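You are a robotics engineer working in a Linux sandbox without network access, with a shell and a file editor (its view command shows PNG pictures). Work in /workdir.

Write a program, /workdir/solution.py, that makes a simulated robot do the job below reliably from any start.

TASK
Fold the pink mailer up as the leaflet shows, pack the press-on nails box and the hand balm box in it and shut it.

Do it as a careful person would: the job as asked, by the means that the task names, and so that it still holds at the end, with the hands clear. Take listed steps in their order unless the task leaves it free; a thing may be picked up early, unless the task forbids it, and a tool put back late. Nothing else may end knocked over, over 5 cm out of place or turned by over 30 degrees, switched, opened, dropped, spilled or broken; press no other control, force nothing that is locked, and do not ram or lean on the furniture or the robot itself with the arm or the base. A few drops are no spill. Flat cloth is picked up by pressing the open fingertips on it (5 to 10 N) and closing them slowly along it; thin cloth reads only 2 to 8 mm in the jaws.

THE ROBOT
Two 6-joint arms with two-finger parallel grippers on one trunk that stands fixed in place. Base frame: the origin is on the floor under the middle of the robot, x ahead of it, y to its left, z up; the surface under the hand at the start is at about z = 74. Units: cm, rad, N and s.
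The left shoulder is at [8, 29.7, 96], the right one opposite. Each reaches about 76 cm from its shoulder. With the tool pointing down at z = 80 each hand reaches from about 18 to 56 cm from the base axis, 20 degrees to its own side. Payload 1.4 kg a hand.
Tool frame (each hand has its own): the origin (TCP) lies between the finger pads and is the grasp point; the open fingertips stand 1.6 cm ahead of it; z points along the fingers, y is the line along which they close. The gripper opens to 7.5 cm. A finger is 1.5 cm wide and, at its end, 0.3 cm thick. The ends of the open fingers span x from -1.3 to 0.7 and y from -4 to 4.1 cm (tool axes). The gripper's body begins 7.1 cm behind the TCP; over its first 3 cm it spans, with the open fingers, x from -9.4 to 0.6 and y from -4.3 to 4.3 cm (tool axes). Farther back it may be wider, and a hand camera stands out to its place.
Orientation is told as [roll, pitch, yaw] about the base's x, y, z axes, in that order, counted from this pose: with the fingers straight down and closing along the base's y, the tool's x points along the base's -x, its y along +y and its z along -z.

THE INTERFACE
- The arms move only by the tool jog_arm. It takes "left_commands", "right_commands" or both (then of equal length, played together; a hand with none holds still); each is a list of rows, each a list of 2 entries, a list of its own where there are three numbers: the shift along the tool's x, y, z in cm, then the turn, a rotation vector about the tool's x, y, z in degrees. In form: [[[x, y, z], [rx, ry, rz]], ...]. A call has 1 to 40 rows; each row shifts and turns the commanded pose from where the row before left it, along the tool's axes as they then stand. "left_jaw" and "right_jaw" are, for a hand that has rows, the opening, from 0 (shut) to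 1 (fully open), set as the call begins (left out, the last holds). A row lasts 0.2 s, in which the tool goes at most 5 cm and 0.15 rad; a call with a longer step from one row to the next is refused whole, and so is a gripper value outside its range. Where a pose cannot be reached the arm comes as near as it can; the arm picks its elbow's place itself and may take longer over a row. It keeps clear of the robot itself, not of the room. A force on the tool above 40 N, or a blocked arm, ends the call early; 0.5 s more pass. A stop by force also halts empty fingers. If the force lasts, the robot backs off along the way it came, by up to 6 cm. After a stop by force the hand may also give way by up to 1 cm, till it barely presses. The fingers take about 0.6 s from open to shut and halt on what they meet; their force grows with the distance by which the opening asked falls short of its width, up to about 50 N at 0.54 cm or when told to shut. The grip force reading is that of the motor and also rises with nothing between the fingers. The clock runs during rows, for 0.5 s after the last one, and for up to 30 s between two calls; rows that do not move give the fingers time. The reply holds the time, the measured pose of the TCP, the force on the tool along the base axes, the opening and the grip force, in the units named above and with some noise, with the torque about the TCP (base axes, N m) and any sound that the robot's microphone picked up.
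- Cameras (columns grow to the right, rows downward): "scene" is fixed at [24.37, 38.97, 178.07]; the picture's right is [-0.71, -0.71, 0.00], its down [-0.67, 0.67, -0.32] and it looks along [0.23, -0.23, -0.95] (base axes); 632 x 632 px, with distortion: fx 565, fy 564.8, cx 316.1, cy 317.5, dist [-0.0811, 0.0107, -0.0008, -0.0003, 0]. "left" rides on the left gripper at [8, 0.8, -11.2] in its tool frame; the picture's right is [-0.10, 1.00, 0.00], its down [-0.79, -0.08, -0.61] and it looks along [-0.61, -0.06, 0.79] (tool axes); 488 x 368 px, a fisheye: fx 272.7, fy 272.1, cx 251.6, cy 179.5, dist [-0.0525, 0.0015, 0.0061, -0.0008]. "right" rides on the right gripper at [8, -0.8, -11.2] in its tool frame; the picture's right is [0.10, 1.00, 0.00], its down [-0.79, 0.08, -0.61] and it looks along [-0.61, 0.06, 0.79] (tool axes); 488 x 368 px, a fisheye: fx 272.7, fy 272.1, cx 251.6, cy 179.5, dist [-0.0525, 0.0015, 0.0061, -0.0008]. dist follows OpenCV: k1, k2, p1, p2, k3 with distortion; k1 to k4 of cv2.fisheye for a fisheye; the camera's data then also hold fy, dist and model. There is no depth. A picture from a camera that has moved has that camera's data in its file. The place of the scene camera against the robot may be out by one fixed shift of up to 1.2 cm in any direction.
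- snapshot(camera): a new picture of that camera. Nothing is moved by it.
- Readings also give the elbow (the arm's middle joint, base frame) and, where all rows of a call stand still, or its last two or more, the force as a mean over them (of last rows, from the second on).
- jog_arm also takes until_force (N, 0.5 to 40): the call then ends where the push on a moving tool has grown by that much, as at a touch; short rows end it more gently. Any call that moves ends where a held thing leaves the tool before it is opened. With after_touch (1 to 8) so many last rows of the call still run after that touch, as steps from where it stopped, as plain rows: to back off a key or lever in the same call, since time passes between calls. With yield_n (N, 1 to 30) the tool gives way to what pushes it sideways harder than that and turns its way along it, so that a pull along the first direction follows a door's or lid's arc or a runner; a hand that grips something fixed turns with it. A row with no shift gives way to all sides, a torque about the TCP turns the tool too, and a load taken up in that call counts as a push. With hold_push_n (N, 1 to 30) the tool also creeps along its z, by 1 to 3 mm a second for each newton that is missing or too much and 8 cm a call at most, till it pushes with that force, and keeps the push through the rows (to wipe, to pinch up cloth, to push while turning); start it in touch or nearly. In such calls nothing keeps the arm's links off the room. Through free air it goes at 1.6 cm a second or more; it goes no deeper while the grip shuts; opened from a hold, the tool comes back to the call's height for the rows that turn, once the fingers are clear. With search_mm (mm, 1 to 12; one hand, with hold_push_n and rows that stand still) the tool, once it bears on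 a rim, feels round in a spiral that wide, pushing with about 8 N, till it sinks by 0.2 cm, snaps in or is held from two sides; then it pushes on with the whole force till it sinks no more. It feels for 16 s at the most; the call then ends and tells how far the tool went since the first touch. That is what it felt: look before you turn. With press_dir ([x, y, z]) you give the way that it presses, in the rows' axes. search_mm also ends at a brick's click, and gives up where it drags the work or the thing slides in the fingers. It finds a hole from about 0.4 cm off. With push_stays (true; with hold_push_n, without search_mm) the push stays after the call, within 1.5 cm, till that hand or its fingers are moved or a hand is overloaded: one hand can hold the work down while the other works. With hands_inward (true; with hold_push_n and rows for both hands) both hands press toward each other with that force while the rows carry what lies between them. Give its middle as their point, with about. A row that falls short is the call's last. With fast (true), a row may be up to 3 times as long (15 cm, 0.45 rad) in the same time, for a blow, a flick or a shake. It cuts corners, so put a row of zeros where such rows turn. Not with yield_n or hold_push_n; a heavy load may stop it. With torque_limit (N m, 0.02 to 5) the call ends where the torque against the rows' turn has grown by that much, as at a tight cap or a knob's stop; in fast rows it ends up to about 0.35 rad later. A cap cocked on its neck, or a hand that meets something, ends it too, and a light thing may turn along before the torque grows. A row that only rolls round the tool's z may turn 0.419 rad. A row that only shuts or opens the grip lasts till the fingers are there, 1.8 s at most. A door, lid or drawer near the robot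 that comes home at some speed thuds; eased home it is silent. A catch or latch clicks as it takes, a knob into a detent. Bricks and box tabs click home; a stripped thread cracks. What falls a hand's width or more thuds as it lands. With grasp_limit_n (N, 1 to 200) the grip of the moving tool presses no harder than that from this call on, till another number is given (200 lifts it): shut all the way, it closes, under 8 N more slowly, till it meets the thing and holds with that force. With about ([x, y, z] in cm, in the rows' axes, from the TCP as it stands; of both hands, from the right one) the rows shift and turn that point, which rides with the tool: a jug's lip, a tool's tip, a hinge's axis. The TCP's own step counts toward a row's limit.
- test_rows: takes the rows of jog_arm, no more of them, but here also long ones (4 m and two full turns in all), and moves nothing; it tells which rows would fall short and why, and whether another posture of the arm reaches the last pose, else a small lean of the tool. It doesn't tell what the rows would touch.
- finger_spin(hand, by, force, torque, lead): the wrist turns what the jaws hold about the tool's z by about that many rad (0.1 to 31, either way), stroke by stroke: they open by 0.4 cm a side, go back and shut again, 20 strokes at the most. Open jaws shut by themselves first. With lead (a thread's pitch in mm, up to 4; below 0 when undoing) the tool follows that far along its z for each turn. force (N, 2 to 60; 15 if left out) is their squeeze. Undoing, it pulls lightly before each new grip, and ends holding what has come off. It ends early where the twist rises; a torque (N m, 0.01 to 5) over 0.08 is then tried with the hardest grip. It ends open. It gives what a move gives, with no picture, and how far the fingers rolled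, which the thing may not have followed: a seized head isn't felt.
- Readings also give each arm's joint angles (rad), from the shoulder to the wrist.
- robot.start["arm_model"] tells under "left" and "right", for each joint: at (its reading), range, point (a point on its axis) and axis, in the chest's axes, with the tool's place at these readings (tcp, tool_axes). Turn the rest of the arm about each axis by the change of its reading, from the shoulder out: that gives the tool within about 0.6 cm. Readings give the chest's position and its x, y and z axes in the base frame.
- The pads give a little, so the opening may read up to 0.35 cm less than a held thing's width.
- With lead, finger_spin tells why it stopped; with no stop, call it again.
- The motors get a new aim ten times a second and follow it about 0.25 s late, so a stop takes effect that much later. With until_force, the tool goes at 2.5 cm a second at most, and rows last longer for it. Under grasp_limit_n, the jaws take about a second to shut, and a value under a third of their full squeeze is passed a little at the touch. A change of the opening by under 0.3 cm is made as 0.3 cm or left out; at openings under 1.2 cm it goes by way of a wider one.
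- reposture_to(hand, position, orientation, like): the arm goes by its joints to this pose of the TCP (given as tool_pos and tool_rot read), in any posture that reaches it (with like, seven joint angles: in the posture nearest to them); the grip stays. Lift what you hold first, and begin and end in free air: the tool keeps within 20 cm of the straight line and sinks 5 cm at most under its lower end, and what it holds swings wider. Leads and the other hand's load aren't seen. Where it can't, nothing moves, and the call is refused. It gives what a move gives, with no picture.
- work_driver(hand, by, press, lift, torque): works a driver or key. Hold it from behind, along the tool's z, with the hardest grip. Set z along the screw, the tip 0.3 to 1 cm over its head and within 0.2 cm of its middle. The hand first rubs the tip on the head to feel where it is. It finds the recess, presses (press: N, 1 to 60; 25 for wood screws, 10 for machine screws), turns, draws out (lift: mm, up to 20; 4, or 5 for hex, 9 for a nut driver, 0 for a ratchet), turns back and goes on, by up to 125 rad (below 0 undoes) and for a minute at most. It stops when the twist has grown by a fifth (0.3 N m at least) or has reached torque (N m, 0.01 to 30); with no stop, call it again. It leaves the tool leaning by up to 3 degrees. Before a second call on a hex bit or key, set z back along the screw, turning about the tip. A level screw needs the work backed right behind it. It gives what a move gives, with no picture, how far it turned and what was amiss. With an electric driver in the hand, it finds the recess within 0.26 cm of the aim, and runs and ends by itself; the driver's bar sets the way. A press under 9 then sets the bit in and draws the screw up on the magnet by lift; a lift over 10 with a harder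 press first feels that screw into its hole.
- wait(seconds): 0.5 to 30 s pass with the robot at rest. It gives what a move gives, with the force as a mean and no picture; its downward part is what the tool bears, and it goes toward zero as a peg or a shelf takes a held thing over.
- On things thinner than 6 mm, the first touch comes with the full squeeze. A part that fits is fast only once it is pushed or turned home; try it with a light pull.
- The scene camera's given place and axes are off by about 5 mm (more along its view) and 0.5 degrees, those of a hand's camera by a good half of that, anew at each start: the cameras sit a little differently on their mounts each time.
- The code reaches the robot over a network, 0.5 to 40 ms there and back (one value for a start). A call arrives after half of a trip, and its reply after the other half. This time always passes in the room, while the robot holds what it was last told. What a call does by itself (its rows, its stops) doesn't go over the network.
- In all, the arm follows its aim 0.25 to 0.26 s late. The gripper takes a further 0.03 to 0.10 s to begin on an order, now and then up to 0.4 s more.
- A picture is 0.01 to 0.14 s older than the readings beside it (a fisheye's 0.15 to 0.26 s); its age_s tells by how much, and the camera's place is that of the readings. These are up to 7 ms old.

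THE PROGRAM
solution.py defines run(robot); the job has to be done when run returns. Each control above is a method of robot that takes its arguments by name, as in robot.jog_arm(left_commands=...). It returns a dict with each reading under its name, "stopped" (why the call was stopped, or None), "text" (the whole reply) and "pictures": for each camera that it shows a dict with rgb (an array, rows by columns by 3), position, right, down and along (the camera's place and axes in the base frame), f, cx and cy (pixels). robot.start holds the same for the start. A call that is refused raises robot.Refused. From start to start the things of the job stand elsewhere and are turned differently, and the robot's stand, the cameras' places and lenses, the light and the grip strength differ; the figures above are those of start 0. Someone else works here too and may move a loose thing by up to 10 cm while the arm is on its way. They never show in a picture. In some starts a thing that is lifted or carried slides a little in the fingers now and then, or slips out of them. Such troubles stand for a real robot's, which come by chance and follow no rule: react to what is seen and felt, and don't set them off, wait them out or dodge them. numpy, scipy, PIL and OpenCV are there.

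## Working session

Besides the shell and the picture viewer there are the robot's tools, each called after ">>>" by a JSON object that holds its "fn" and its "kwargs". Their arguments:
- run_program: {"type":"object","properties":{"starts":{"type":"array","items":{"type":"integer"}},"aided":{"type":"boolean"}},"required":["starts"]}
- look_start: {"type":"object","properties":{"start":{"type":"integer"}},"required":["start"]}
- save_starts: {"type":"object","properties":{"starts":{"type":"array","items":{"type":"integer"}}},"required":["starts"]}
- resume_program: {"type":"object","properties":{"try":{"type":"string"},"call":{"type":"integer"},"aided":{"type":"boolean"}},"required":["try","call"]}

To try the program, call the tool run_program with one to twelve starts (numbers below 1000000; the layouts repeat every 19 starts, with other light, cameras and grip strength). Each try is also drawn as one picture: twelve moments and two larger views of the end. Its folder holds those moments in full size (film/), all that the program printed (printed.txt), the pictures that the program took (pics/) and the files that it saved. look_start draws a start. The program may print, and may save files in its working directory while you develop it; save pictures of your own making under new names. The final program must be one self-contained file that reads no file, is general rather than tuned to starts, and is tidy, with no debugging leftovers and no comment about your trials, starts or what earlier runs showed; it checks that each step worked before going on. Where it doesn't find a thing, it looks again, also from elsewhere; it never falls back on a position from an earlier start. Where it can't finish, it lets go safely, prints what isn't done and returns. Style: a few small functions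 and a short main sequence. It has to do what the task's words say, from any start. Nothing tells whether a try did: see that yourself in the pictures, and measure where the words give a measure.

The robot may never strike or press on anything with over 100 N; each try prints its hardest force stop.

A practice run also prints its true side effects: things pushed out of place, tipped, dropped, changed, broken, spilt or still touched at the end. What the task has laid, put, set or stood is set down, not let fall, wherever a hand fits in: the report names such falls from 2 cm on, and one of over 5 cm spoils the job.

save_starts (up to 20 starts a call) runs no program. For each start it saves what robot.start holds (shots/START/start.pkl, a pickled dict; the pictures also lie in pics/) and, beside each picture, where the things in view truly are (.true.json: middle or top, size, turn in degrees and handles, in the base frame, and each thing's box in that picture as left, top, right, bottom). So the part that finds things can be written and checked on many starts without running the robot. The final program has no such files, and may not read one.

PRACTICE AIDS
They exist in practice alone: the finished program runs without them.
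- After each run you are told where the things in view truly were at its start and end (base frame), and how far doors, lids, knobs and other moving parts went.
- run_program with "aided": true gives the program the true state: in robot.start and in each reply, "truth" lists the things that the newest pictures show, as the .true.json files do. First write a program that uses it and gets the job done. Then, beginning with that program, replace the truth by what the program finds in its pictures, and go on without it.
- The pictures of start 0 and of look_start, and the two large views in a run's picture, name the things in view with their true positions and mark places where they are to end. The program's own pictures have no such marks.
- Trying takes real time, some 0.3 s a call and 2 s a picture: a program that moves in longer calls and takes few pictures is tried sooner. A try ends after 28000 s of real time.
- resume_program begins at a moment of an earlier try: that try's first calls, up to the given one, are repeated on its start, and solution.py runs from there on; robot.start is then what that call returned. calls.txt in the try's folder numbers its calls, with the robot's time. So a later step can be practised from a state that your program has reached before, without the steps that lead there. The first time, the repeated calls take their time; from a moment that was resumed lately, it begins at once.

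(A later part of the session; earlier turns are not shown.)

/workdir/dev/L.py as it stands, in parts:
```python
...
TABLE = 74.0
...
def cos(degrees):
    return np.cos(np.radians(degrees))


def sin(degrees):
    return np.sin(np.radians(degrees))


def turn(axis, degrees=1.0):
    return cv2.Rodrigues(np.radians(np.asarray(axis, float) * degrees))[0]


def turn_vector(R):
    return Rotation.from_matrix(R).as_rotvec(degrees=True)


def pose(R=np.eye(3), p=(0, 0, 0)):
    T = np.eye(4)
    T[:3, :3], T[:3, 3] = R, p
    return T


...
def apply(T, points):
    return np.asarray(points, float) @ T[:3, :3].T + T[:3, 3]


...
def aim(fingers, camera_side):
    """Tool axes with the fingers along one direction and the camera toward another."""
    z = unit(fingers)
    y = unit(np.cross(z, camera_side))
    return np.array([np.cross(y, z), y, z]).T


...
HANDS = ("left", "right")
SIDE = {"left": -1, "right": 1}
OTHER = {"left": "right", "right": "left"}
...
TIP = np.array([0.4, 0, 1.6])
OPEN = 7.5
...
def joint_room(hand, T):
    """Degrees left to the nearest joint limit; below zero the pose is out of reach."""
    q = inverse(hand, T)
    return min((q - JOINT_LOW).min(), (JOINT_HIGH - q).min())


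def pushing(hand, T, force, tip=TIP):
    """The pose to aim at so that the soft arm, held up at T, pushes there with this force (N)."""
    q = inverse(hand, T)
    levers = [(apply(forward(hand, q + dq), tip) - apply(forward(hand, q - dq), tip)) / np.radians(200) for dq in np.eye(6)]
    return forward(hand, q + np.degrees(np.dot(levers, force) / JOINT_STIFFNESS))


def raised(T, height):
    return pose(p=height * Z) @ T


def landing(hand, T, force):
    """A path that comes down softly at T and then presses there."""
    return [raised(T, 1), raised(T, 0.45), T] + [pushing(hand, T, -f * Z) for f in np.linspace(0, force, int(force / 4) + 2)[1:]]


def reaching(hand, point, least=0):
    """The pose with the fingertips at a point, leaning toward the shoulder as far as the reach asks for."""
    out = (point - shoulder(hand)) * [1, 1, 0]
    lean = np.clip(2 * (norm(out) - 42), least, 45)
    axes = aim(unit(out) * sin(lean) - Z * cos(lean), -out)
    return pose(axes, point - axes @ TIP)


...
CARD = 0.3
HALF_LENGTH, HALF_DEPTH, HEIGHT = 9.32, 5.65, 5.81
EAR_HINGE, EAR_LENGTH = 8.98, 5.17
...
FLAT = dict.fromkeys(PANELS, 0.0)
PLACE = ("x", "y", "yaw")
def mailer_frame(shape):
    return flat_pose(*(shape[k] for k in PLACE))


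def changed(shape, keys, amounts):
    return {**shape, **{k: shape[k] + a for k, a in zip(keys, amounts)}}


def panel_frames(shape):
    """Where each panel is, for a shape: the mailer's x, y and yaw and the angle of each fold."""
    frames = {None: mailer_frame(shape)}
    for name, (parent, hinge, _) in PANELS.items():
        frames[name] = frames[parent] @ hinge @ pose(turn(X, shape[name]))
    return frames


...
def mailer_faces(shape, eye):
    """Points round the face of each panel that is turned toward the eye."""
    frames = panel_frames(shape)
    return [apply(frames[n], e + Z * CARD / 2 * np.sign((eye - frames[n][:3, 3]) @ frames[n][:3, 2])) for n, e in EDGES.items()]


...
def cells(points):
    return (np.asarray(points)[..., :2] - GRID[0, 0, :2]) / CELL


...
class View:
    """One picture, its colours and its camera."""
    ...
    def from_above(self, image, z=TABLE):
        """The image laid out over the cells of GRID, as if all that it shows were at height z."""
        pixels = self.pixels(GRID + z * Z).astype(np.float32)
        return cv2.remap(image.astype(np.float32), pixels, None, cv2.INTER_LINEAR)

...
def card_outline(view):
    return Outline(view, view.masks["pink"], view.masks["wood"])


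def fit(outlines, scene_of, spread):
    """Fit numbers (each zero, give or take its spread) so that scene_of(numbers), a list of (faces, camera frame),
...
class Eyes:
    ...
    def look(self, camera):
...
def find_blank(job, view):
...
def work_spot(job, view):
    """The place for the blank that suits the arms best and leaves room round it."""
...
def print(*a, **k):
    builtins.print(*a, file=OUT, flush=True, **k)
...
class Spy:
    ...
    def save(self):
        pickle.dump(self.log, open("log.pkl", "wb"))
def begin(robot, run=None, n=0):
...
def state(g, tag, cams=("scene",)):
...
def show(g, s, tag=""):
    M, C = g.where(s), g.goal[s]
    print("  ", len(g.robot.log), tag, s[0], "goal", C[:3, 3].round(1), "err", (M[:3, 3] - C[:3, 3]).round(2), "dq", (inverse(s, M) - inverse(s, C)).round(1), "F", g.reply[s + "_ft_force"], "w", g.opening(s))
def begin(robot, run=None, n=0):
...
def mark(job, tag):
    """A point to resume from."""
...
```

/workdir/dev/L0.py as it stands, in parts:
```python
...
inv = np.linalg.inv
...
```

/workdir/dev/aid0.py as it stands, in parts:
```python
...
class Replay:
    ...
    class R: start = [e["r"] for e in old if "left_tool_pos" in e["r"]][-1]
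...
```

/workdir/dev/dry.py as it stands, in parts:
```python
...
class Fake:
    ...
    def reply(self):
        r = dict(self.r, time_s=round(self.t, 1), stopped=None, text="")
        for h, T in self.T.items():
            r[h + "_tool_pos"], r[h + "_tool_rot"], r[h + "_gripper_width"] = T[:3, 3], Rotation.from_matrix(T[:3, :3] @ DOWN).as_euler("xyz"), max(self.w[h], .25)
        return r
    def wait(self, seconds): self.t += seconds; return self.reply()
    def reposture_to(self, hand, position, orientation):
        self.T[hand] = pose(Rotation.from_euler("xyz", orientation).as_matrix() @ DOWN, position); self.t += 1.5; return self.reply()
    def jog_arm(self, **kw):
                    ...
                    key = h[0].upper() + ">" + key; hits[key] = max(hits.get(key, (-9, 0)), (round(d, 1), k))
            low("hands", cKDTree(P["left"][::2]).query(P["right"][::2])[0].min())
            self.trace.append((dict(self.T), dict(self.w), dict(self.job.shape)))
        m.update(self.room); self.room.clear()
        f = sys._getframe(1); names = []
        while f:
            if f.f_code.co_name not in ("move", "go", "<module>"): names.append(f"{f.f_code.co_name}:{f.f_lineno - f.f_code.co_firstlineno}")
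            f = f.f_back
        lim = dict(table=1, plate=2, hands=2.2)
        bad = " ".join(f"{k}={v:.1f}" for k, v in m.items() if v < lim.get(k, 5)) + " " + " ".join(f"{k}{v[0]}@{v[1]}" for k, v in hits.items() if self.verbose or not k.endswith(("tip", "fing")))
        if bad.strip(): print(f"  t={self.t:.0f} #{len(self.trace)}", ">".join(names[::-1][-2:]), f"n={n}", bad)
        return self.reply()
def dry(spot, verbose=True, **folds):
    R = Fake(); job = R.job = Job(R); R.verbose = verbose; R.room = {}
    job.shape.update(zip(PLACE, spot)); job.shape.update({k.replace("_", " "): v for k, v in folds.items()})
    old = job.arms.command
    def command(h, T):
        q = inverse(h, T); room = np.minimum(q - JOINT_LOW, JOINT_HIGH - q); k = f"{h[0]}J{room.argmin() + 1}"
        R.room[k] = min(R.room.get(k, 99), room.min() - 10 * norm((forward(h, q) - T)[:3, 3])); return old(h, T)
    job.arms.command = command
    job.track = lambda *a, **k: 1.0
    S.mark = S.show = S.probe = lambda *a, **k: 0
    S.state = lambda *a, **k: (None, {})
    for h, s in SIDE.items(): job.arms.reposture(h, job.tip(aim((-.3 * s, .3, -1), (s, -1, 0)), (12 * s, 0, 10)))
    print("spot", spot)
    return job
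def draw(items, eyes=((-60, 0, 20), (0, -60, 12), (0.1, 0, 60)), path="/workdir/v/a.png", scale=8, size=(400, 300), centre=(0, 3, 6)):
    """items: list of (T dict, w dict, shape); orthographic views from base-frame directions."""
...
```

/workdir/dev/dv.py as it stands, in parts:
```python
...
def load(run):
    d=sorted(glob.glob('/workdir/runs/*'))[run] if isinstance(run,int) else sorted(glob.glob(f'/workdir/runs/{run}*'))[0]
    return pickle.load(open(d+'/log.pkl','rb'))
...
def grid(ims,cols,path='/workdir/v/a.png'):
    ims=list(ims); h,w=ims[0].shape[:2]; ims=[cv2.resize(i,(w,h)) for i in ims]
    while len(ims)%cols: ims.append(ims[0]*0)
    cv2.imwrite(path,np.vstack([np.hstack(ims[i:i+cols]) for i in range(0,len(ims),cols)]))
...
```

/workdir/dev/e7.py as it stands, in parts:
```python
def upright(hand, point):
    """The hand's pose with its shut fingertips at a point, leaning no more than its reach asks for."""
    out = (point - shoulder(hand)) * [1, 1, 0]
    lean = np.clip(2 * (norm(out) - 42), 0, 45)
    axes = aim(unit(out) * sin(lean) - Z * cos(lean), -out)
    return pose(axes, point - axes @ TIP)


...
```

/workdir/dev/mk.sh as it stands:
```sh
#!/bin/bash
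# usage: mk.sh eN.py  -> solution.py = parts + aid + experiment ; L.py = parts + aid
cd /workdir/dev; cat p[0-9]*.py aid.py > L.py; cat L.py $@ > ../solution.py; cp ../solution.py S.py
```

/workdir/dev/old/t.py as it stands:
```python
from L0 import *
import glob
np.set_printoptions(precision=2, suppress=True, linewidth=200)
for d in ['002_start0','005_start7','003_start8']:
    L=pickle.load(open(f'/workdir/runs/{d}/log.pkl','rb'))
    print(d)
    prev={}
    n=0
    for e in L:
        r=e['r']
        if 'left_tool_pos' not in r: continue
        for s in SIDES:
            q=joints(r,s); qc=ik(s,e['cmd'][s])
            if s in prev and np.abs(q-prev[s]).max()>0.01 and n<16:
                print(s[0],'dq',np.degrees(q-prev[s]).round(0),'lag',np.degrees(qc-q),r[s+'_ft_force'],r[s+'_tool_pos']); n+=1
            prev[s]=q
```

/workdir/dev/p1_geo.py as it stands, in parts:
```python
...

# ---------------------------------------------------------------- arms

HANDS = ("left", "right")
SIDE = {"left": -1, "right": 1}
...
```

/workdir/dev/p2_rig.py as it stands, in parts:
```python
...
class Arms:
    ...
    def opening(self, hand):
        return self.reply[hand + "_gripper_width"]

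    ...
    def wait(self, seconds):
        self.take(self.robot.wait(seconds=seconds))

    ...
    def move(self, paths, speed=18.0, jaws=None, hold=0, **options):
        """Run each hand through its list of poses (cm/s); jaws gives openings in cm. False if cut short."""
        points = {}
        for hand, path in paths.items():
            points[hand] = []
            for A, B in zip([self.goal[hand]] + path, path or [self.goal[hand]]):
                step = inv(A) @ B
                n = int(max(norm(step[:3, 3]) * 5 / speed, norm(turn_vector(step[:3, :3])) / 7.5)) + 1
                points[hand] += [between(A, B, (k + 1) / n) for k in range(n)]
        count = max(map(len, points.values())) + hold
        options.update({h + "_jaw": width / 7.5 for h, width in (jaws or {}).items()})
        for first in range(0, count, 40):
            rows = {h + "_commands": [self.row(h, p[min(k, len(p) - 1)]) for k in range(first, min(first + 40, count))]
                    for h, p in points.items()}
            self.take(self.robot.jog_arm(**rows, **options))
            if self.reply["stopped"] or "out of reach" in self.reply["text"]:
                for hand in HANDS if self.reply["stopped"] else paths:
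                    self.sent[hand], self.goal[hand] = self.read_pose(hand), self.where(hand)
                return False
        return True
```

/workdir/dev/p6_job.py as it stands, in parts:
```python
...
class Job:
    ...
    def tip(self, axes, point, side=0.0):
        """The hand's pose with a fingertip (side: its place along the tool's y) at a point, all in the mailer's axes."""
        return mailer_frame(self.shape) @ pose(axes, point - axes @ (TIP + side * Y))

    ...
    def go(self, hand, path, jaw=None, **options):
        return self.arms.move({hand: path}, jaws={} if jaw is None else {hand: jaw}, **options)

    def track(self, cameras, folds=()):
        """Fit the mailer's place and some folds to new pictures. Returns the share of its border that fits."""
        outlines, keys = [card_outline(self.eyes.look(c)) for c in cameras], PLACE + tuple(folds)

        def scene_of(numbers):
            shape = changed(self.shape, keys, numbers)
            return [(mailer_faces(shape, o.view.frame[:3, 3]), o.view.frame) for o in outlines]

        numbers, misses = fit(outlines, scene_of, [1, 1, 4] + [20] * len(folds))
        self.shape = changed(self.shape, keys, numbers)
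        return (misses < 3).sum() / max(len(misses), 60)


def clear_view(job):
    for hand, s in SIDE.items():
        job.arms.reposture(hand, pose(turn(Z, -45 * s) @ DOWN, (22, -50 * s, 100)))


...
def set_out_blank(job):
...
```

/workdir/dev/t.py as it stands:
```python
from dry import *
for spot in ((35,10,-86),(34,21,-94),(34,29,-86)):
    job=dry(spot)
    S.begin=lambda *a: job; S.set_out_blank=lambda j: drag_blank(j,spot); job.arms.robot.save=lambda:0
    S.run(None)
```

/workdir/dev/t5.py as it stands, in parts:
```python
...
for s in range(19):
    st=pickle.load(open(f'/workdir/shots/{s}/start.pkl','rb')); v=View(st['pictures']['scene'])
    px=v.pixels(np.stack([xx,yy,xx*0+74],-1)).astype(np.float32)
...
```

```bash
cd /workdir/dev
python3 - <<'E'
s=open('p6_job.py').read()
a=s.index("    def track("); b=s.index("def clear_view")
s=s[:a]+'''    def travel(self, goals, jaws=None):
        """Bring hands to new poses by way of a height that clears the walls."""
        def high(T):
            return raised(T, max(0, TABLE + 10 - T[2, 3]))

        return self.arms.move({h: [high(self.arms.goal[h]), high(T), T] for h, T in goals.items()}, 22, jaws)

    def lookout(self, hand):
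        s = SIDE[hand]
        return self.tip(aim((-0.55 * s, 0.3, -1), (s, -0.7, 0)), (17 * s, -3, 11))

    def track(self, cameras, folds=()):
        """Fit the mailer's place and some folds to new pictures. Returns the share of its border that fits."""
        outlines, keys = [card_outline(self.eyes.look(c)) for c in cameras], PLACE + tuple(folds)

        def scene_of(numbers):
            shape = changed(self.shape, keys, numbers)
            return [(mailer_faces(shape, o.view.frame[:3, 3]), o.view.frame) for o in outlines]

        def agreement(shape):
            return sum(o.agreement(mailer_faces(shape, o.view.frame[:3, 3])) for o in outlines)

        for fold in folds:
            self.shape = max(({**self.shape, fold: a} for a in sorted(range(0, 121, 10), key=lambda a: abs(a - self.shape[fold]))), key=agreement)
        numbers, misses = fit(outlines, scene_of, [1, 1, 4] + [20] * len(folds))
        self.shape = changed(self.shape, keys, numbers)
        return (misses < 3).sum() / max(len(misses), 60)


'''+s[b:]
open('p6_job.py','w').write(s)
s=open('p2_rig.py').read()
s=s.replace("""                n = int(max(norm(step[:3, 3]) * 5 / speed, norm(turn_vector(step[:3, :3])) / 7.5)) + 1""","""                n = int(max(norm(step[:3, 3]) * 5 / speed, norm(turn_vector(step[:3, :3])) / 7.5)) + 1""")
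open('p2_rig.py','w').write(s)
E
cat > p7_fold.py <<'E'


# ---------------------------------------------------------------- folding

CAMERAS = ("scene", "left", "right")


class Crease:
    """Poses of an open hand that straddles a crease, given by where its outer fingertip is."""

    def __init__(self, job, panel, point, camera, lean, back, opening):
        self.frame = panel_frames({**job.shape, panel: 0})[panel]
        inward = inv(self.frame) @ mailer_frame(job.shape)
        camera = X * np.sign(inward[0, :3] @ camera)
        self.along, self.length, _ = apply(inward, (*point, 0))
        self.axes = turn(X, -back) @ aim(-Z * cos(lean) - camera * sin(lean), camera)
        self.finger = TIP + np.sign(self.axes[1, 1]) * opening / 2 * Y

    def at(self, angle, radius):
        return self.frame @ pose(self.axes, turn(X, angle) @ [self.along, radius, -CARD / 2] - self.axes @ self.finger)

    def swung(self, T, angle):
        return self.frame @ pose(turn(X, angle)) @ inv(self.frame) @ T


def lift_edge(job, panel, point, camera):
    """Pinch a flat panel between its edge and its crease and tip it up, so that a gap stays under its edge."""
    def room(choice):
        hand, crease = choice
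        return min(joint_room(hand, crease.swung(crease.at(0, crease.length), a)) for a in (0, 42))

    choices = [(h, Crease(job, panel, point, camera, lean, 3.5, OPEN)) for lean in (10, 18, 26) for h in HANDS]
    hand, crease = max(choices, key=lambda choice: min(room(choice), 8))
    start = crease.at(0, crease.length + 0.6)
    job.travel({hand: raised(start, 2), OTHER[hand]: raised(job.lookout(OTHER[hand]), 0) if SIDE[hand] * point[0] > -5 else job.aside(OTHER[hand])}, {hand: OPEN})
    job.go(hand, landing(hand, start, 14))
    job.go(hand, [], 0, hold=2, grasp_limit_n=6.5)
    w = job.arms.opening(hand)
    job.go(hand, [pushing(hand, crease.swung(start, a), -13 * Z, crease.finger * [1, -0.75, 1]) for a in (4, 9, 15, 22, 29, 35, 40)])
    print("   lift", panel, hand, w, job.arms.opening(hand)); state(job.arms, "up", (hand,))
    job.shape[panel] = 12
    job.go(hand, [crease.swung(start, 38)] * 2 + [raised(crease.swung(start, 25), 4)], OPEN, grasp_limit_n=200)


def fold_over(job, hand, panel, point, camera, lean, back, pinned):
    """Slip a finger under a lifted panel and press the panel right over, so that it springs back to upright."""
    crease, other = Crease(job, panel, point, camera, lean, back, 4), OTHER[hand]
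    length = crease.length
    job.travel({hand: crease.at(15, length + 1.4), other: raised(pinned, 2)}, {hand: 4, other: OPEN})
    job.go(other, landing(other, pinned, 9))
    arc = [(6, 1), (2, 0.8), (2, 0.2), (3, -0.5), (5, -1.2), (15, -1.6), (30, -1.9), (60, -2), (90, -2), (120, -2), (145, -2), (160, -2), (172, -2)]
    job.go(hand, [crease.at(angle, length + beyond) for angle, beyond in arc], hold=2)
    show(job.arms, hand); state(job.arms, "down", (hand,))
    job.arms.wait(3.5)
    job.go(hand, [crease.at(angle, length - 1.5) for angle in (140, 110, 85, 60)] + [raised(crease.at(60, length + 1), 2.5)])
    job.shape[panel] = 95
    job.go(other, [pinned, raised(pinned, 3)])


def swing_ear(job, hand):
    """Turn a front ear right round to the standing front wall, which the other hand holds."""
    s, other = SIDE[hand], OTHER[hand]
    axes = aim((0.5 * s, 0, -1), (-s, 0, 0))
    grip = job.tip(axes, apply(inv(mailer_frame(job.shape)) @ panel_frames(job.shape)["front"], (6 * s, 3.5, 0)))
    peg = aim((-0.45 * s, 0.1, -1), (s, -0.2, 0))
    arc = [job.tip(peg, (s * (EAR_HINGE + 3.9 * cos(a)), 3.9 * sin(a) - HALF_DEPTH, 3.2)) for a in (-35, -10, 15, 40, 65, 90, 115, 135)]
    job.travel({other: grip, hand: arc[0]}, {other: 3.5, hand: 0})
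    job.go(other, [job.tip(axes, (-6 * s, -HALF_DEPTH - 0.2, 3.6))], 0, hold=2)
    job.go(hand, arc, hold=2)
    show(job.arms, hand); state(job.arms, "in", HANDS)
    job.arms.wait(3.5)
    job.go(hand, arc[:1:-1])
    job.shape[hand + " front ear"] = 85
    job.go(other, [], 3, hold=1)


def crease_front(job):
    lift_edge(job, "front", (-3, -11.4), -X)
    fold_over(job, "left", "front", (-5, -11.4), -X, 28, 20, job.tip(aim((-0.62, 0, -1), X), (7.5, 5, CARD)))
    job.travel({h: job.lookout(h) for h in HANDS})
    print(job.track(CAMERAS, ["front"])); mark(job, "front")
    for hand in HANDS:
        swing_ear(job, hand)
        job.travel({h: job.lookout(h) for h in HANDS})
        print(job.track(CAMERAS, ["front", hand + " front ear"])); mark(job, "ear")


def crease_back_ear(job, hand):
    s, panel = SIDE[hand], hand + " back ear"
    lift_edge(job, panel, (14.15 * s, 8), -Y)
    fold_over(job, hand, panel, (14.15 * s, 8), -Y, 25, 35, reaching(OTHER[hand], apply(mailer_frame(job.shape), (-6 * s, 1.5, CARD)), 28))
    job.travel({h: job.lookout(h) for h in HANDS})
    print(job.track(CAMERAS, [panel])); mark(job, panel)
E
python3 - <<'E'
s=open('/workdir/dev/p6_job.py').read()
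s=s.replace('''    def track(''','''    def aside(self, hand):
        return pose(p=(-4, -14 * SIDE[hand], 0)) @ self.lookout(hand)

    def track(''')
open('/workdir/dev/p6_job.py','w').write(s)
E
cat > e8.py <<'E'

def run(robot):
    job = begin(robot); g = job.arms
    try:
        set_out_blank(job)
        for hand, s in SIDE.items():
            lift_edge(job, hand + " inner", (21.4 * s, 0), -Y)
        crease_front(job)
        for hand in HANDS[::-1]:
            crease_back_ear(job, hand)
    finally:
        g.robot.save()
E
sed -i 's/job=dry(spot)/job=dry(spot,len(sys.argv)>1)/' t.py; ./mk.sh e8.py; python3 t.py v 2>&1 | grep -v '^1.0'
```

```text
spot (35, 10, -86)
   lift left inner left 0.25 0.25
   lift right inner left 0.25 0.25
  t=31 #107 lift_edge:9>travel:5 n=16 hands=0.1 
   lift front left 0.25 0.25
  t=40 #139 fold_over:4>travel:5 n=10 plate=0.6 
  t=45 #160 crease_front:2>fold_over:7 n=15 plate=0.6 L>front:tip1.1@4 L>front:fing0.5@4
  t=57 #188 crease_front:6>swing_ear:8 n=3  R>front:tip1.6@2 R>front:fing0.7@2
  t=59 #198 crease_front:6>swing_ear:9 n=10 hands=0.3 R>front:tip1.6@9 R>front:fing0.7@9 L>left front ear:tip1.7@1 L>left front ear:fing0.3@2
  t=64 #204 crease_front:6>swing_ear:12 n=6 hands=0.3 R>front:tip1.6@5 R>front:fing0.7@5 L>left front ear:tip1.0@5 L>left front ear:fing0.1@5
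  t=70 #225 crease_front:6>swing_ear:8 n=3  L>front:tip2.2@2 L>front:fing0.8@2
  t=73 #235 crease_front:6>swing_ear:9 n=10 hands=0.2 L>front:tip2.2@9 L>front:fing0.8@9 R>right front ear:tip1.3@1 R>right front ear:fing0.4@2
  t=78 #241 crease_front:6>swing_ear:12 n=6 hands=0.2 L>front:tip2.2@5 L>front:fing0.8@5 R>right front ear:tip1.0@5 R>right front ear:fing0.0@5
  t=86 #269 crease_back_ear:2>lift_edge:10 n=7  L>right inner:fing0.2@6 L>right front ear:cam0.0@6
  t=87 #272 crease_back_ear:2>lift_edge:11 n=3  L>right front ear:cam0.0@2
  t=89 #279 crease_back_ear:2>lift_edge:13 n=7  L>front:cam-0.0@6
   lift right back ear left 0.25 0.25
  t=91 #285 crease_back_ear:2>lift_edge:16 n=6  L>right back ear:tip1.6@0
  t=95 #303 crease_back_ear:3>fold_over:5 n=6  L>front:fing2.9@5
  t=99 #318 crease_back_ear:3>fold_over:7 n=15  L>front:fing2.9@14 R>right back ear:tip0.7@4 R>right back ear:fing0.6@4
  t=104 #324 crease_back_ear:3>fold_over:10 n=6  L>front:fing2.9@5
  t=105 #327 crease_back_ear:3>fold_over:12 n=3  L>front:fing-0.3@0
  t=112 #356 crease_back_ear:2>lift_edge:10 n=7  L>left inner:fing1.1@6
   lift left back ear left 0.25 0.25
  t=121 #388 crease_back_ear:3>fold_over:5 n=6  R>front:fing2.9@5 R>right back ear:fing0.3@2 R>front:body0.7@5 R>right front ear:body0.3@5
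  t=125 #403 crease_back_ear:3>fold_over:7 n=15  R>front:fing2.9@14 R>front:body0.7@14 R>right front ear:body0.3@14 R>right back ear:fing-0.1@14 L>left back ear:tip1.7@5 L>left back ear:fing0.1@4
  t=130 #409 crease_back_ear:3>fold_over:10 n=6  R>front:fing2.9@5 R>front:body0.7@5 R>right front ear:body0.3@5 R>right back ear:fing-0.1@5
  t=131 #412 crease_back_ear:3>fold_over:12 n=3  R>front:fing1.8@0 R>right back ear:fing-0.1@1
spot (34, 21, -94)
   lift left inner left 0.25 0.25
   lift right inner left 0.25 0.25
  t=31 #107 lift_edge:9>travel:5 n=16 hands=0.0 
  t=33 #114 crease_front:1>lift_edge:10 n=7 plate=1.0 
   lift front left 0.25 0.25
  t=40 #139 fold_over:4>travel:5 n=10 plate=0.0 lJ3=2.1 
  t=45 #160 crease_front:2>fold_over:7 n=15 plate=-0.2 lJ3=1.2 L>front:tip1.2@4 L>front:fing0.6@4
  t=57 #188 crease_front:6>swing_ear:8 n=3  R>front:tip1.4@2 R>front:fing1.0@2
  t=59 #198 crease_front:6>swing_ear:9 n=10 hands=0.1 R>front:tip1.4@9 R>front:fing1.0@9 L>left front ear:tip1.2@1 L>left front ear:fing0.3@2
  t=64 #204 crease_front:6>swing_ear:12 n=6 hands=0.1 R>front:tip1.4@5 R>front:fing1.0@5 L>left front ear:tip1.4@5 L>left front ear:fing0.1@5
  t=70 #225 crease_front:6>swing_ear:8 n=3  L>front:tip2.2@2 L>front:fing0.9@2
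  t=73 #235 crease_front:6>swing_ear:9 n=10 hands=0.4 L>front:tip2.2@9 L>front:fing0.9@9 R>right front ear:tip1.0@2 R>right front ear:fing0.5@2
  t=78 #241 crease_front:6>swing_ear:12 n=6 hands=0.4 L>front:tip2.2@5 L>front:fing0.9@5 R>right front ear:tip0.9@5 R>right front ear:fing-0.1@5
  t=86 #269 crease_back_ear:2>lift_edge:10 n=7  L>right inner:fing0.1@6
  t=89 #279 crease_back_ear:2>lift_edge:13 n=7  L>front:cam-0.4@6
   lift right back ear left 0.25 0.25
  t=95 #302 crease_back_ear:3>fold_over:5 n=6  L>front:fing2.2@5
  t=98 #317 crease_back_ear:3>fold_over:7 n=15  L>front:fing2.2@14 R>right back ear:tip0.5@4 R>right back ear:fing0.6@4
  t=104 #323 crease_back_ear:3>fold_over:10 n=6  L>front:fing2.2@5
  t=112 #355 crease_back_ear:2>lift_edge:10 n=7  L>left inner:fing0.5@6
   lift left back ear left 0.25 0.25
  t=119 #381 fold_over:4>travel:5 n=11  R>front:fing0.1@10 R>right back ear:fing-0.2@10
  t=121 #387 crease_back_ear:3>fold_over:5 n=6  R>front:fing2.8@5 R>right back ear:fing1.1@5 R>front:body0.3@5 R>right front ear:fing1.0@5 R>right front ear:body1.2@5
  t=124 #402 crease_back_ear:3>fold_over:7 n=15  R>front:fing2.8@14 R>front:body0.3@14 R>right front ear:fing1.0@14 R>right front ear:body1.2@14 R>right back ear:fing1.1@14 L>left back ear:tip1.5@5 L>left back ear:fing0.0@4
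  t=130 #408 crease_back_ear:3>fold_over:10 n=6  R>front:fing2.8@5 R>front:body0.3@5 R>right front ear:fing1.0@5 R>right front ear:body1.2@5 R>right back ear:fing1.1@5
  t=131 #411 crease_back_ear:3>fold_over:12 n=3  R>front:fing2.8@0 R>right back ear:fing0.4@0
spot (34, 29, -86)
   lift left inner left 0.25 0.25
   lift right inner left 0.25 0.25
  t=31 #110 lift_edge:9>travel:5 n=16 hands=0.1 
  t=33 #117 crease_front:1>lift_edge:10 n=7 plate=0.9 
   lift front left 0.25 0.25
  t=40 #142 fold_over:4>travel:5 n=10 plate=-0.2 lJ6=-6.9 rJ3=-29.5 
  t=42 #148 crease_front:2>fold_over:5 n=6 rJ3=-19.3 
  t=46 #163 crease_front:2>fold_over:7 n=15 plate=-0.2 lJ6=-6.4 L>front:tip1.3@4 L>front:fing0.7@4
  t=51 #169 crease_front:2>fold_over:10 n=6 lJ6=0.7 
  t=52 #172 crease_front:2>fold_over:12 n=3 rJ3=-21.2 
  t=54 #180 crease_front:3>travel:5 n=8 lJ6=0.7 rJ3=-29.5 
  t=56 #188 swing_ear:7>travel:5 n=8 lJ6=4.4 
  t=57 #191 crease_front:6>swing_ear:8 n=3  R>front:tip0.9@2 R>front:fing0.4@2
  t=60 #201 crease_front:6>swing_ear:9 n=10 hands=0.2 lJ6=4.4 R>front:tip0.9@9 R>front:fing0.4@9 L>left front ear:tip1.2@1 L>left front ear:fing0.3@2
  t=65 #207 crease_front:6>swing_ear:12 n=6 hands=0.2 R>front:tip0.9@5 R>front:fing0.4@5 L>left front ear:tip1.4@5 L>left front ear:fing0.0@5
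  t=71 #228 crease_front:6>swing_ear:8 n=3  L>front:tip2.2@2 L>front:fing0.9@2
  t=74 #238 crease_front:6>swing_ear:9 n=10 hands=0.5 L>front:tip2.2@9 L>front:fing0.9@9 R>right front ear:tip1.4@1 R>right front ear:fing0.5@2 R>front:fing-0.0@9
  t=79 #244 crease_front:6>swing_ear:12 n=6 hands=0.5 L>front:tip2.2@5 L>front:fing0.9@5 R>front:fing-0.0@0 R>right front ear:tip1.3@5 R>right front ear:fing-0.2@5
  t=86 #272 crease_back_ear:2>lift_edge:10 n=7  L>right inner:fing0.2@6
   lift right back ear left 0.25 0.25
  t=96 #305 crease_back_ear:3>fold_over:5 n=6  L>front:fing0.7@5 L>left front ear:fing-0.3@5
  t=99 #320 crease_back_ear:3>fold_over:7 n=15  L>front:fing0.7@14 L>left front ear:fing-0.3@14 R>right back ear:tip1.6@5 R>right back ear:fing0.6@4
  t=104 #326 crease_back_ear:3>fold_over:10 n=6  L>front:fing0.7@5 L>left front ear:fing-0.3@5
  t=113 #359 crease_back_ear:2>lift_edge:10 n=7  L>left inner:fing0.1@6
   lift left back ear left 0.25 0.25
  t=120 #385 fold_over:4>travel:5 n=11  R>front:fing1.1@10
  t=122 #391 crease_back_ear:3>fold_over:5 n=6 table=0.4 R>front:fing2.9@4 R>right back ear:fing0.0@4 R>front:body1.2@5 R>right front ear:fing0.4@5 R>right front ear:body1.3@5 R>right inner:fing2.0@5
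  t=125 #406 crease_back_ear:3>fold_over:7 n=15  R>front:fing2.8@14 R>front:body1.2@14 R>right inner:fing2.0@14 R>right front ear:fing0.4@14 R>right front ear:body1.3@14 R>right back ear:fing-0.3@14 L>left back ear:tip1.5@5 L>left back ear:fing-0.2@4
  t=130 #412 crease_back_ear:3>fold_over:10 n=6  R>front:fing2.8@5 R>front:body1.2@5 R>right inner:fing2.0@5 R>right front ear:fing0.4@5 R>right front ear:body1.3@5 R>right back ear:fing-0.3@5
  t=132 #416 crease_back_ear:3>fold_over:12 n=4  R>front:fing2.8@1 R>front:body-0.2@0 R>right front ear:fing0.5@0 R>right front ear:body0.1@0 R>right back ear:fing-0.1@1
```

```bash
cd /workdir/dev && cat > t6.py <<'E'
from dv import *
ims=[]
class J: pass
for s in range(19):
    st=pickle.load(open(f'/workdir/shots/{s}/start.pkl','rb')); v=View(st['pictures']['scene']); job=J(); find_blank(job,v); spot=work_spot(job,v); print(s,spot,end='; ')
    im=np.dstack([v.from_above(v.picture['rgb'][:,:,k]) for k in (2,1,0)]).astype(np.uint8).copy()
    for f in mailer_faces(dict(FLAT,**dict(zip(PLACE,spot))),200*Z): cv2.polylines(im,[np.round(cells(f)).astype(np.int32)],True,(255,0,0),1)
    im=np.ascontiguousarray(im[75:345,50:240].transpose(1,0,2)[::-1,::-1]); cv2.putText(im,str(s),(3,16),0,.6,(0,255,255),2); ims.append(im)
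grid(ims,5)
E
python3 t6.py
```

```text
0 (35, 10, -86); 1 (34, 11, -82); 2 (35, 10, -86); 3 (35, 10, -86); 4 (36, 10, -90); 5 (35, 10, -86); 6 (32, 9, -86); 7 (35, 10, -86); 8 (35, 10, -86); 9 (32, 11, -90); 10 (32, 29, -94); 11 (35, 10, -86); 12 (35, 14, -86); 13 (33, 17, -90); 14 (35, 10, -86); 15 (35, 10, -86); 16 (36, 23, -78); 17 (35, 18, -78); 18 (35, 10, -86); 
```

View /workdir/v/a.png

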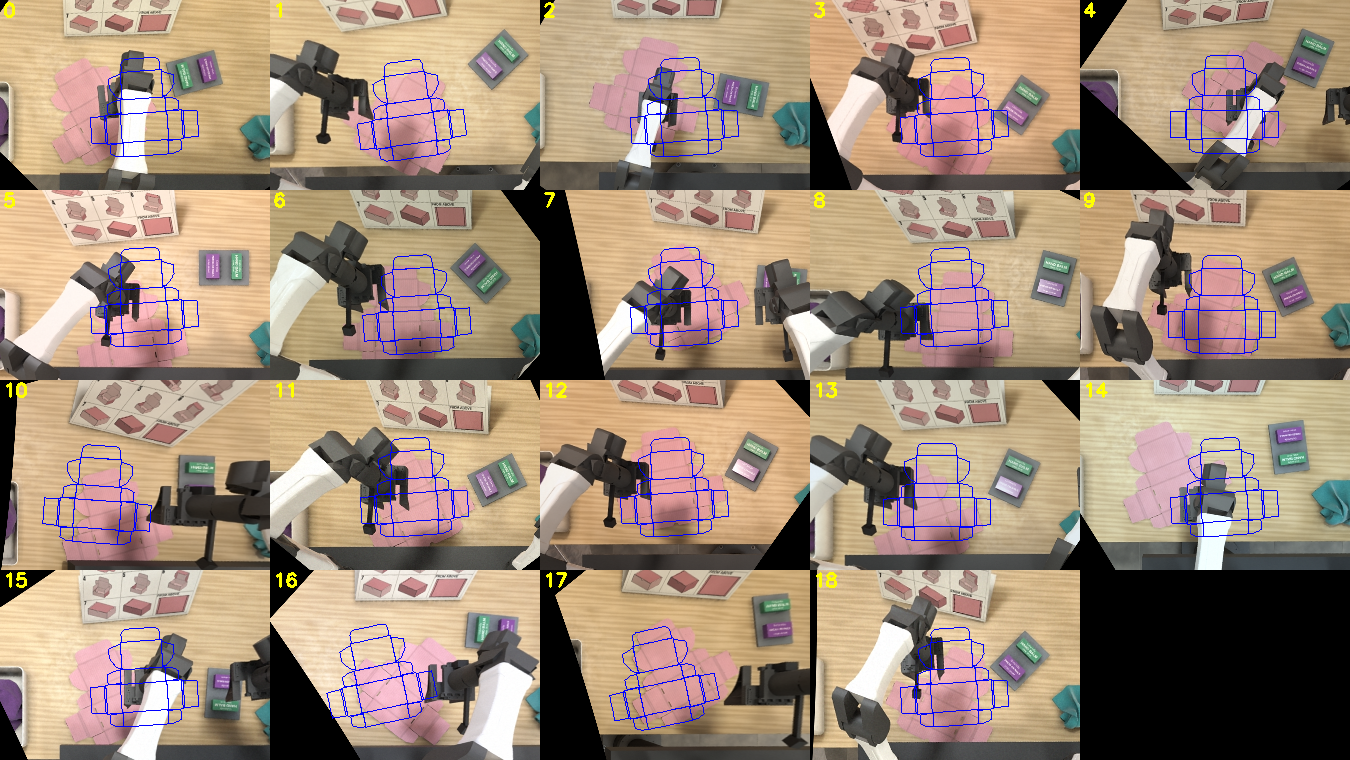

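```bash
cd /workdir/dev
python3 - <<'E'
s=open('dry.py').read()
a=s.index("        lim = dict(table=1"); b=s.index("        return self.reply()\ndef dry")
s=s[:a]+'''        lim = dict(table=1, plate=1, hands=2.2); names = [x for x in names[::-1] if not x.startswith(("run:", "check:", "<"))]
        where = ">".join(names[-3:] if names and names[-1].startswith("travel") else names[-2:]).replace(">travel:5", "T"); self.seen[where] = self.seen.get(where, 0) + 1
        rec = REPORT.setdefault((where, self.seen[where]), {"#": len(self.trace)})
        for k, v in m.items():
            if v < lim.get(k, 4) and (k == "table") == self.nominal: rec[k] = min(rec.get(k, (99,)), (round(v, 1), self.name))
        for k, v in hits.items():
            if self.nominal and (self.verbose or not k.endswith("tip")) and not (k.endswith("fing") and k[:-4] + "tip" in hits and not self.verbose): rec[k] = max(rec.get(k, (-9,)), (v[0], self.name + str(v[1])))
'''+s[b:]
s=s.replace('    print("spot", spot)\n','    R.seen, R.nominal, R.name = {}, False, ""\n')
s+='''
REPORT = {}
SPOTS = dict(a=(35, 10, -86), b=(34, 22, -94), c=(36, 16, -80))
def check(program, verbose=False, spots="abc", **folds):
    real, loud = S.pushing, S.print; S.print = lambda *a, **k: None
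    for name in spots:
        for nominal in (False, True):
            S.pushing = (lambda h, T, *a: T) if nominal else real
            job = dry(SPOTS[name], verbose, **folds); job.arms.robot.nominal, job.arms.robot.name = nominal, name; job.arms.robot.save = lambda: 0
            program(job)
    S.pushing, S.print = real, loud
    for (where, k), rec in REPORT.items():
        if len(rec) > 1: print(f"#{rec.pop('#')} {where}({k})", " ".join(f"{key}={v[0]}{v[1]}" for key, v in rec.items()))
    print("time", round(job.arms.robot.t)); REPORT.clear()
    return job
'''
open('dry.py','w').write(s)
s=open('p7_fold.py').read()
s=s.replace('job.tip(aim((-0.62, 0, -1), X), (7.5, 5, CARD))','job.tip(leaning(30, -60), (9.5, 3, CARD))').replace('(-5, -11.4), -X, 28, 20','(-4, -11.4), -X, 22, 16')
s=s.replace("(-6 * s, 1.5, CARD)), 28)","(-5 * s, 1, CARD)), 22)")
a=s.index("    axes = aim((0.5 * s"); b=s.index("    job.go(hand, arc, hold=2)")
s=s[:a]+'''    axes = leaning(32, 90 + 90 * s)
    grip = job.tip(axes, apply(inv(mailer_frame(job.shape)) @ panel_frames(job.shape)["front"], (6 * s, 3.8, 0)))
    arc = [job.tip(leaning(30, 90 - s * (120 + a / 6)), (s * (EAR_HINGE + 3.9 * cos(a)), 3.9 * sin(a) - HALF_DEPTH, 3.2)) for a in (-35, -10, 15, 40, 65, 90, 115, 135)]
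    job.travel({other: grip, hand: arc[0]}, {other: 3.5, hand: 0})
    job.go(other, [job.tip(axes, (-6 * s, -HALF_DEPTH - 0.2, 3.9))], 0, hold=2)
'''+s[b:]
s=s.replace("raised(job.lookout(OTHER[hand]), 0) if SIDE[hand] * point[0] > -5 else job.aside(OTHER[hand])","job.lookout(OTHER[hand], 0 if SIDE[hand] * point[0] > -5 else 16)")
s=s.replace("for lean in (10, 18, 26) for h in HANDS]","for h in HANDS[::-1 if point[0] > 0 else 1] for lean in (10, 18, 26)]")
open('p7_fold.py','w').write(s)
s=open('p6_job.py').read()
a=s.index("    def lookout"); b=s.index("    def track(")
s=s[:a]+'''    def lookout(self, hand, farther=0):
        s = SIDE[hand]
        return self.tip(leaning(32, 90 - 125 * s), ((17 + farther) * s, -3, 11))

'''+s[b:]
open('p6_job.py','w').write(s)
s=open('p1_geo.py').read()
s=s.replace('''

# ---------------------------------------------------------------- arms''','''

def leaning(lean, bearing):
    """Tool axes that lean from the upright toward a bearing, with the camera on that side."""
    side = turn(Z, bearing) @ X
    return aim(-side * sin(lean) - Z * cos(lean), side * cos(lean) - Z * sin(lean))


# ---------------------------------------------------------------- arms''')
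open('p1_geo.py','w').write(s)
E
cat > e8.py <<'E'

def steps(job):
    for hand in HANDS[::-1]:
        crease_back_ear(job, hand)
    for hand, s in SIDE.items():
        lift_edge(job, hand + " inner", (21.4 * s, 0), -Y)
    mark(job, "flaps")
    crease_front(job)


def run(robot):
    job = begin(robot)
    try:
        set_out_blank(job)
        steps(job)
    finally:
        job.arms.robot.save()
E
cat > chk.py <<'E'
from dry import *
job=check(S.steps, "v" in sys.argv, **getattr(S,"FOLDS",{}))
n=[int(a) for a in sys.argv[1:] if a.isdigit()]
if n: draw([job.arms.robot.trace[k-1] for k in n])
E
./mk.sh e8.py; time python3 chk.py
```

```text
#202 steps:4>lift_edge:16(1) L>left back ear:fing=0.7c1
#235 steps:4>lift_edge:16(2) R>right back ear:fing=0.6a1 L>right back ear:fing=0.8b1
#246 crease_front:1>lift_edge:9T(1) hands=0.1b
#277 crease_front:2>fold_over:4T(1) plate=0.4b
#298 crease_front:2>fold_over:7(1) plate=0.4b lJ3=3.2b
#336 crease_front:6>swing_ear:8(1) hands=2.0c L>front:fing=0.2a9
#342 crease_front:6>swing_ear:11(1) hands=2.0c L>front:fing=0.2a0
#373 crease_front:6>swing_ear:8(2) hands=1.9a R>front:fing=0.5b9
#379 crease_front:6>swing_ear:11(2) hands=1.9a R>front:fing=0.5b0
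time 124
real	0m17.114s
user	0m17.237s
sys	0m0.056s
```

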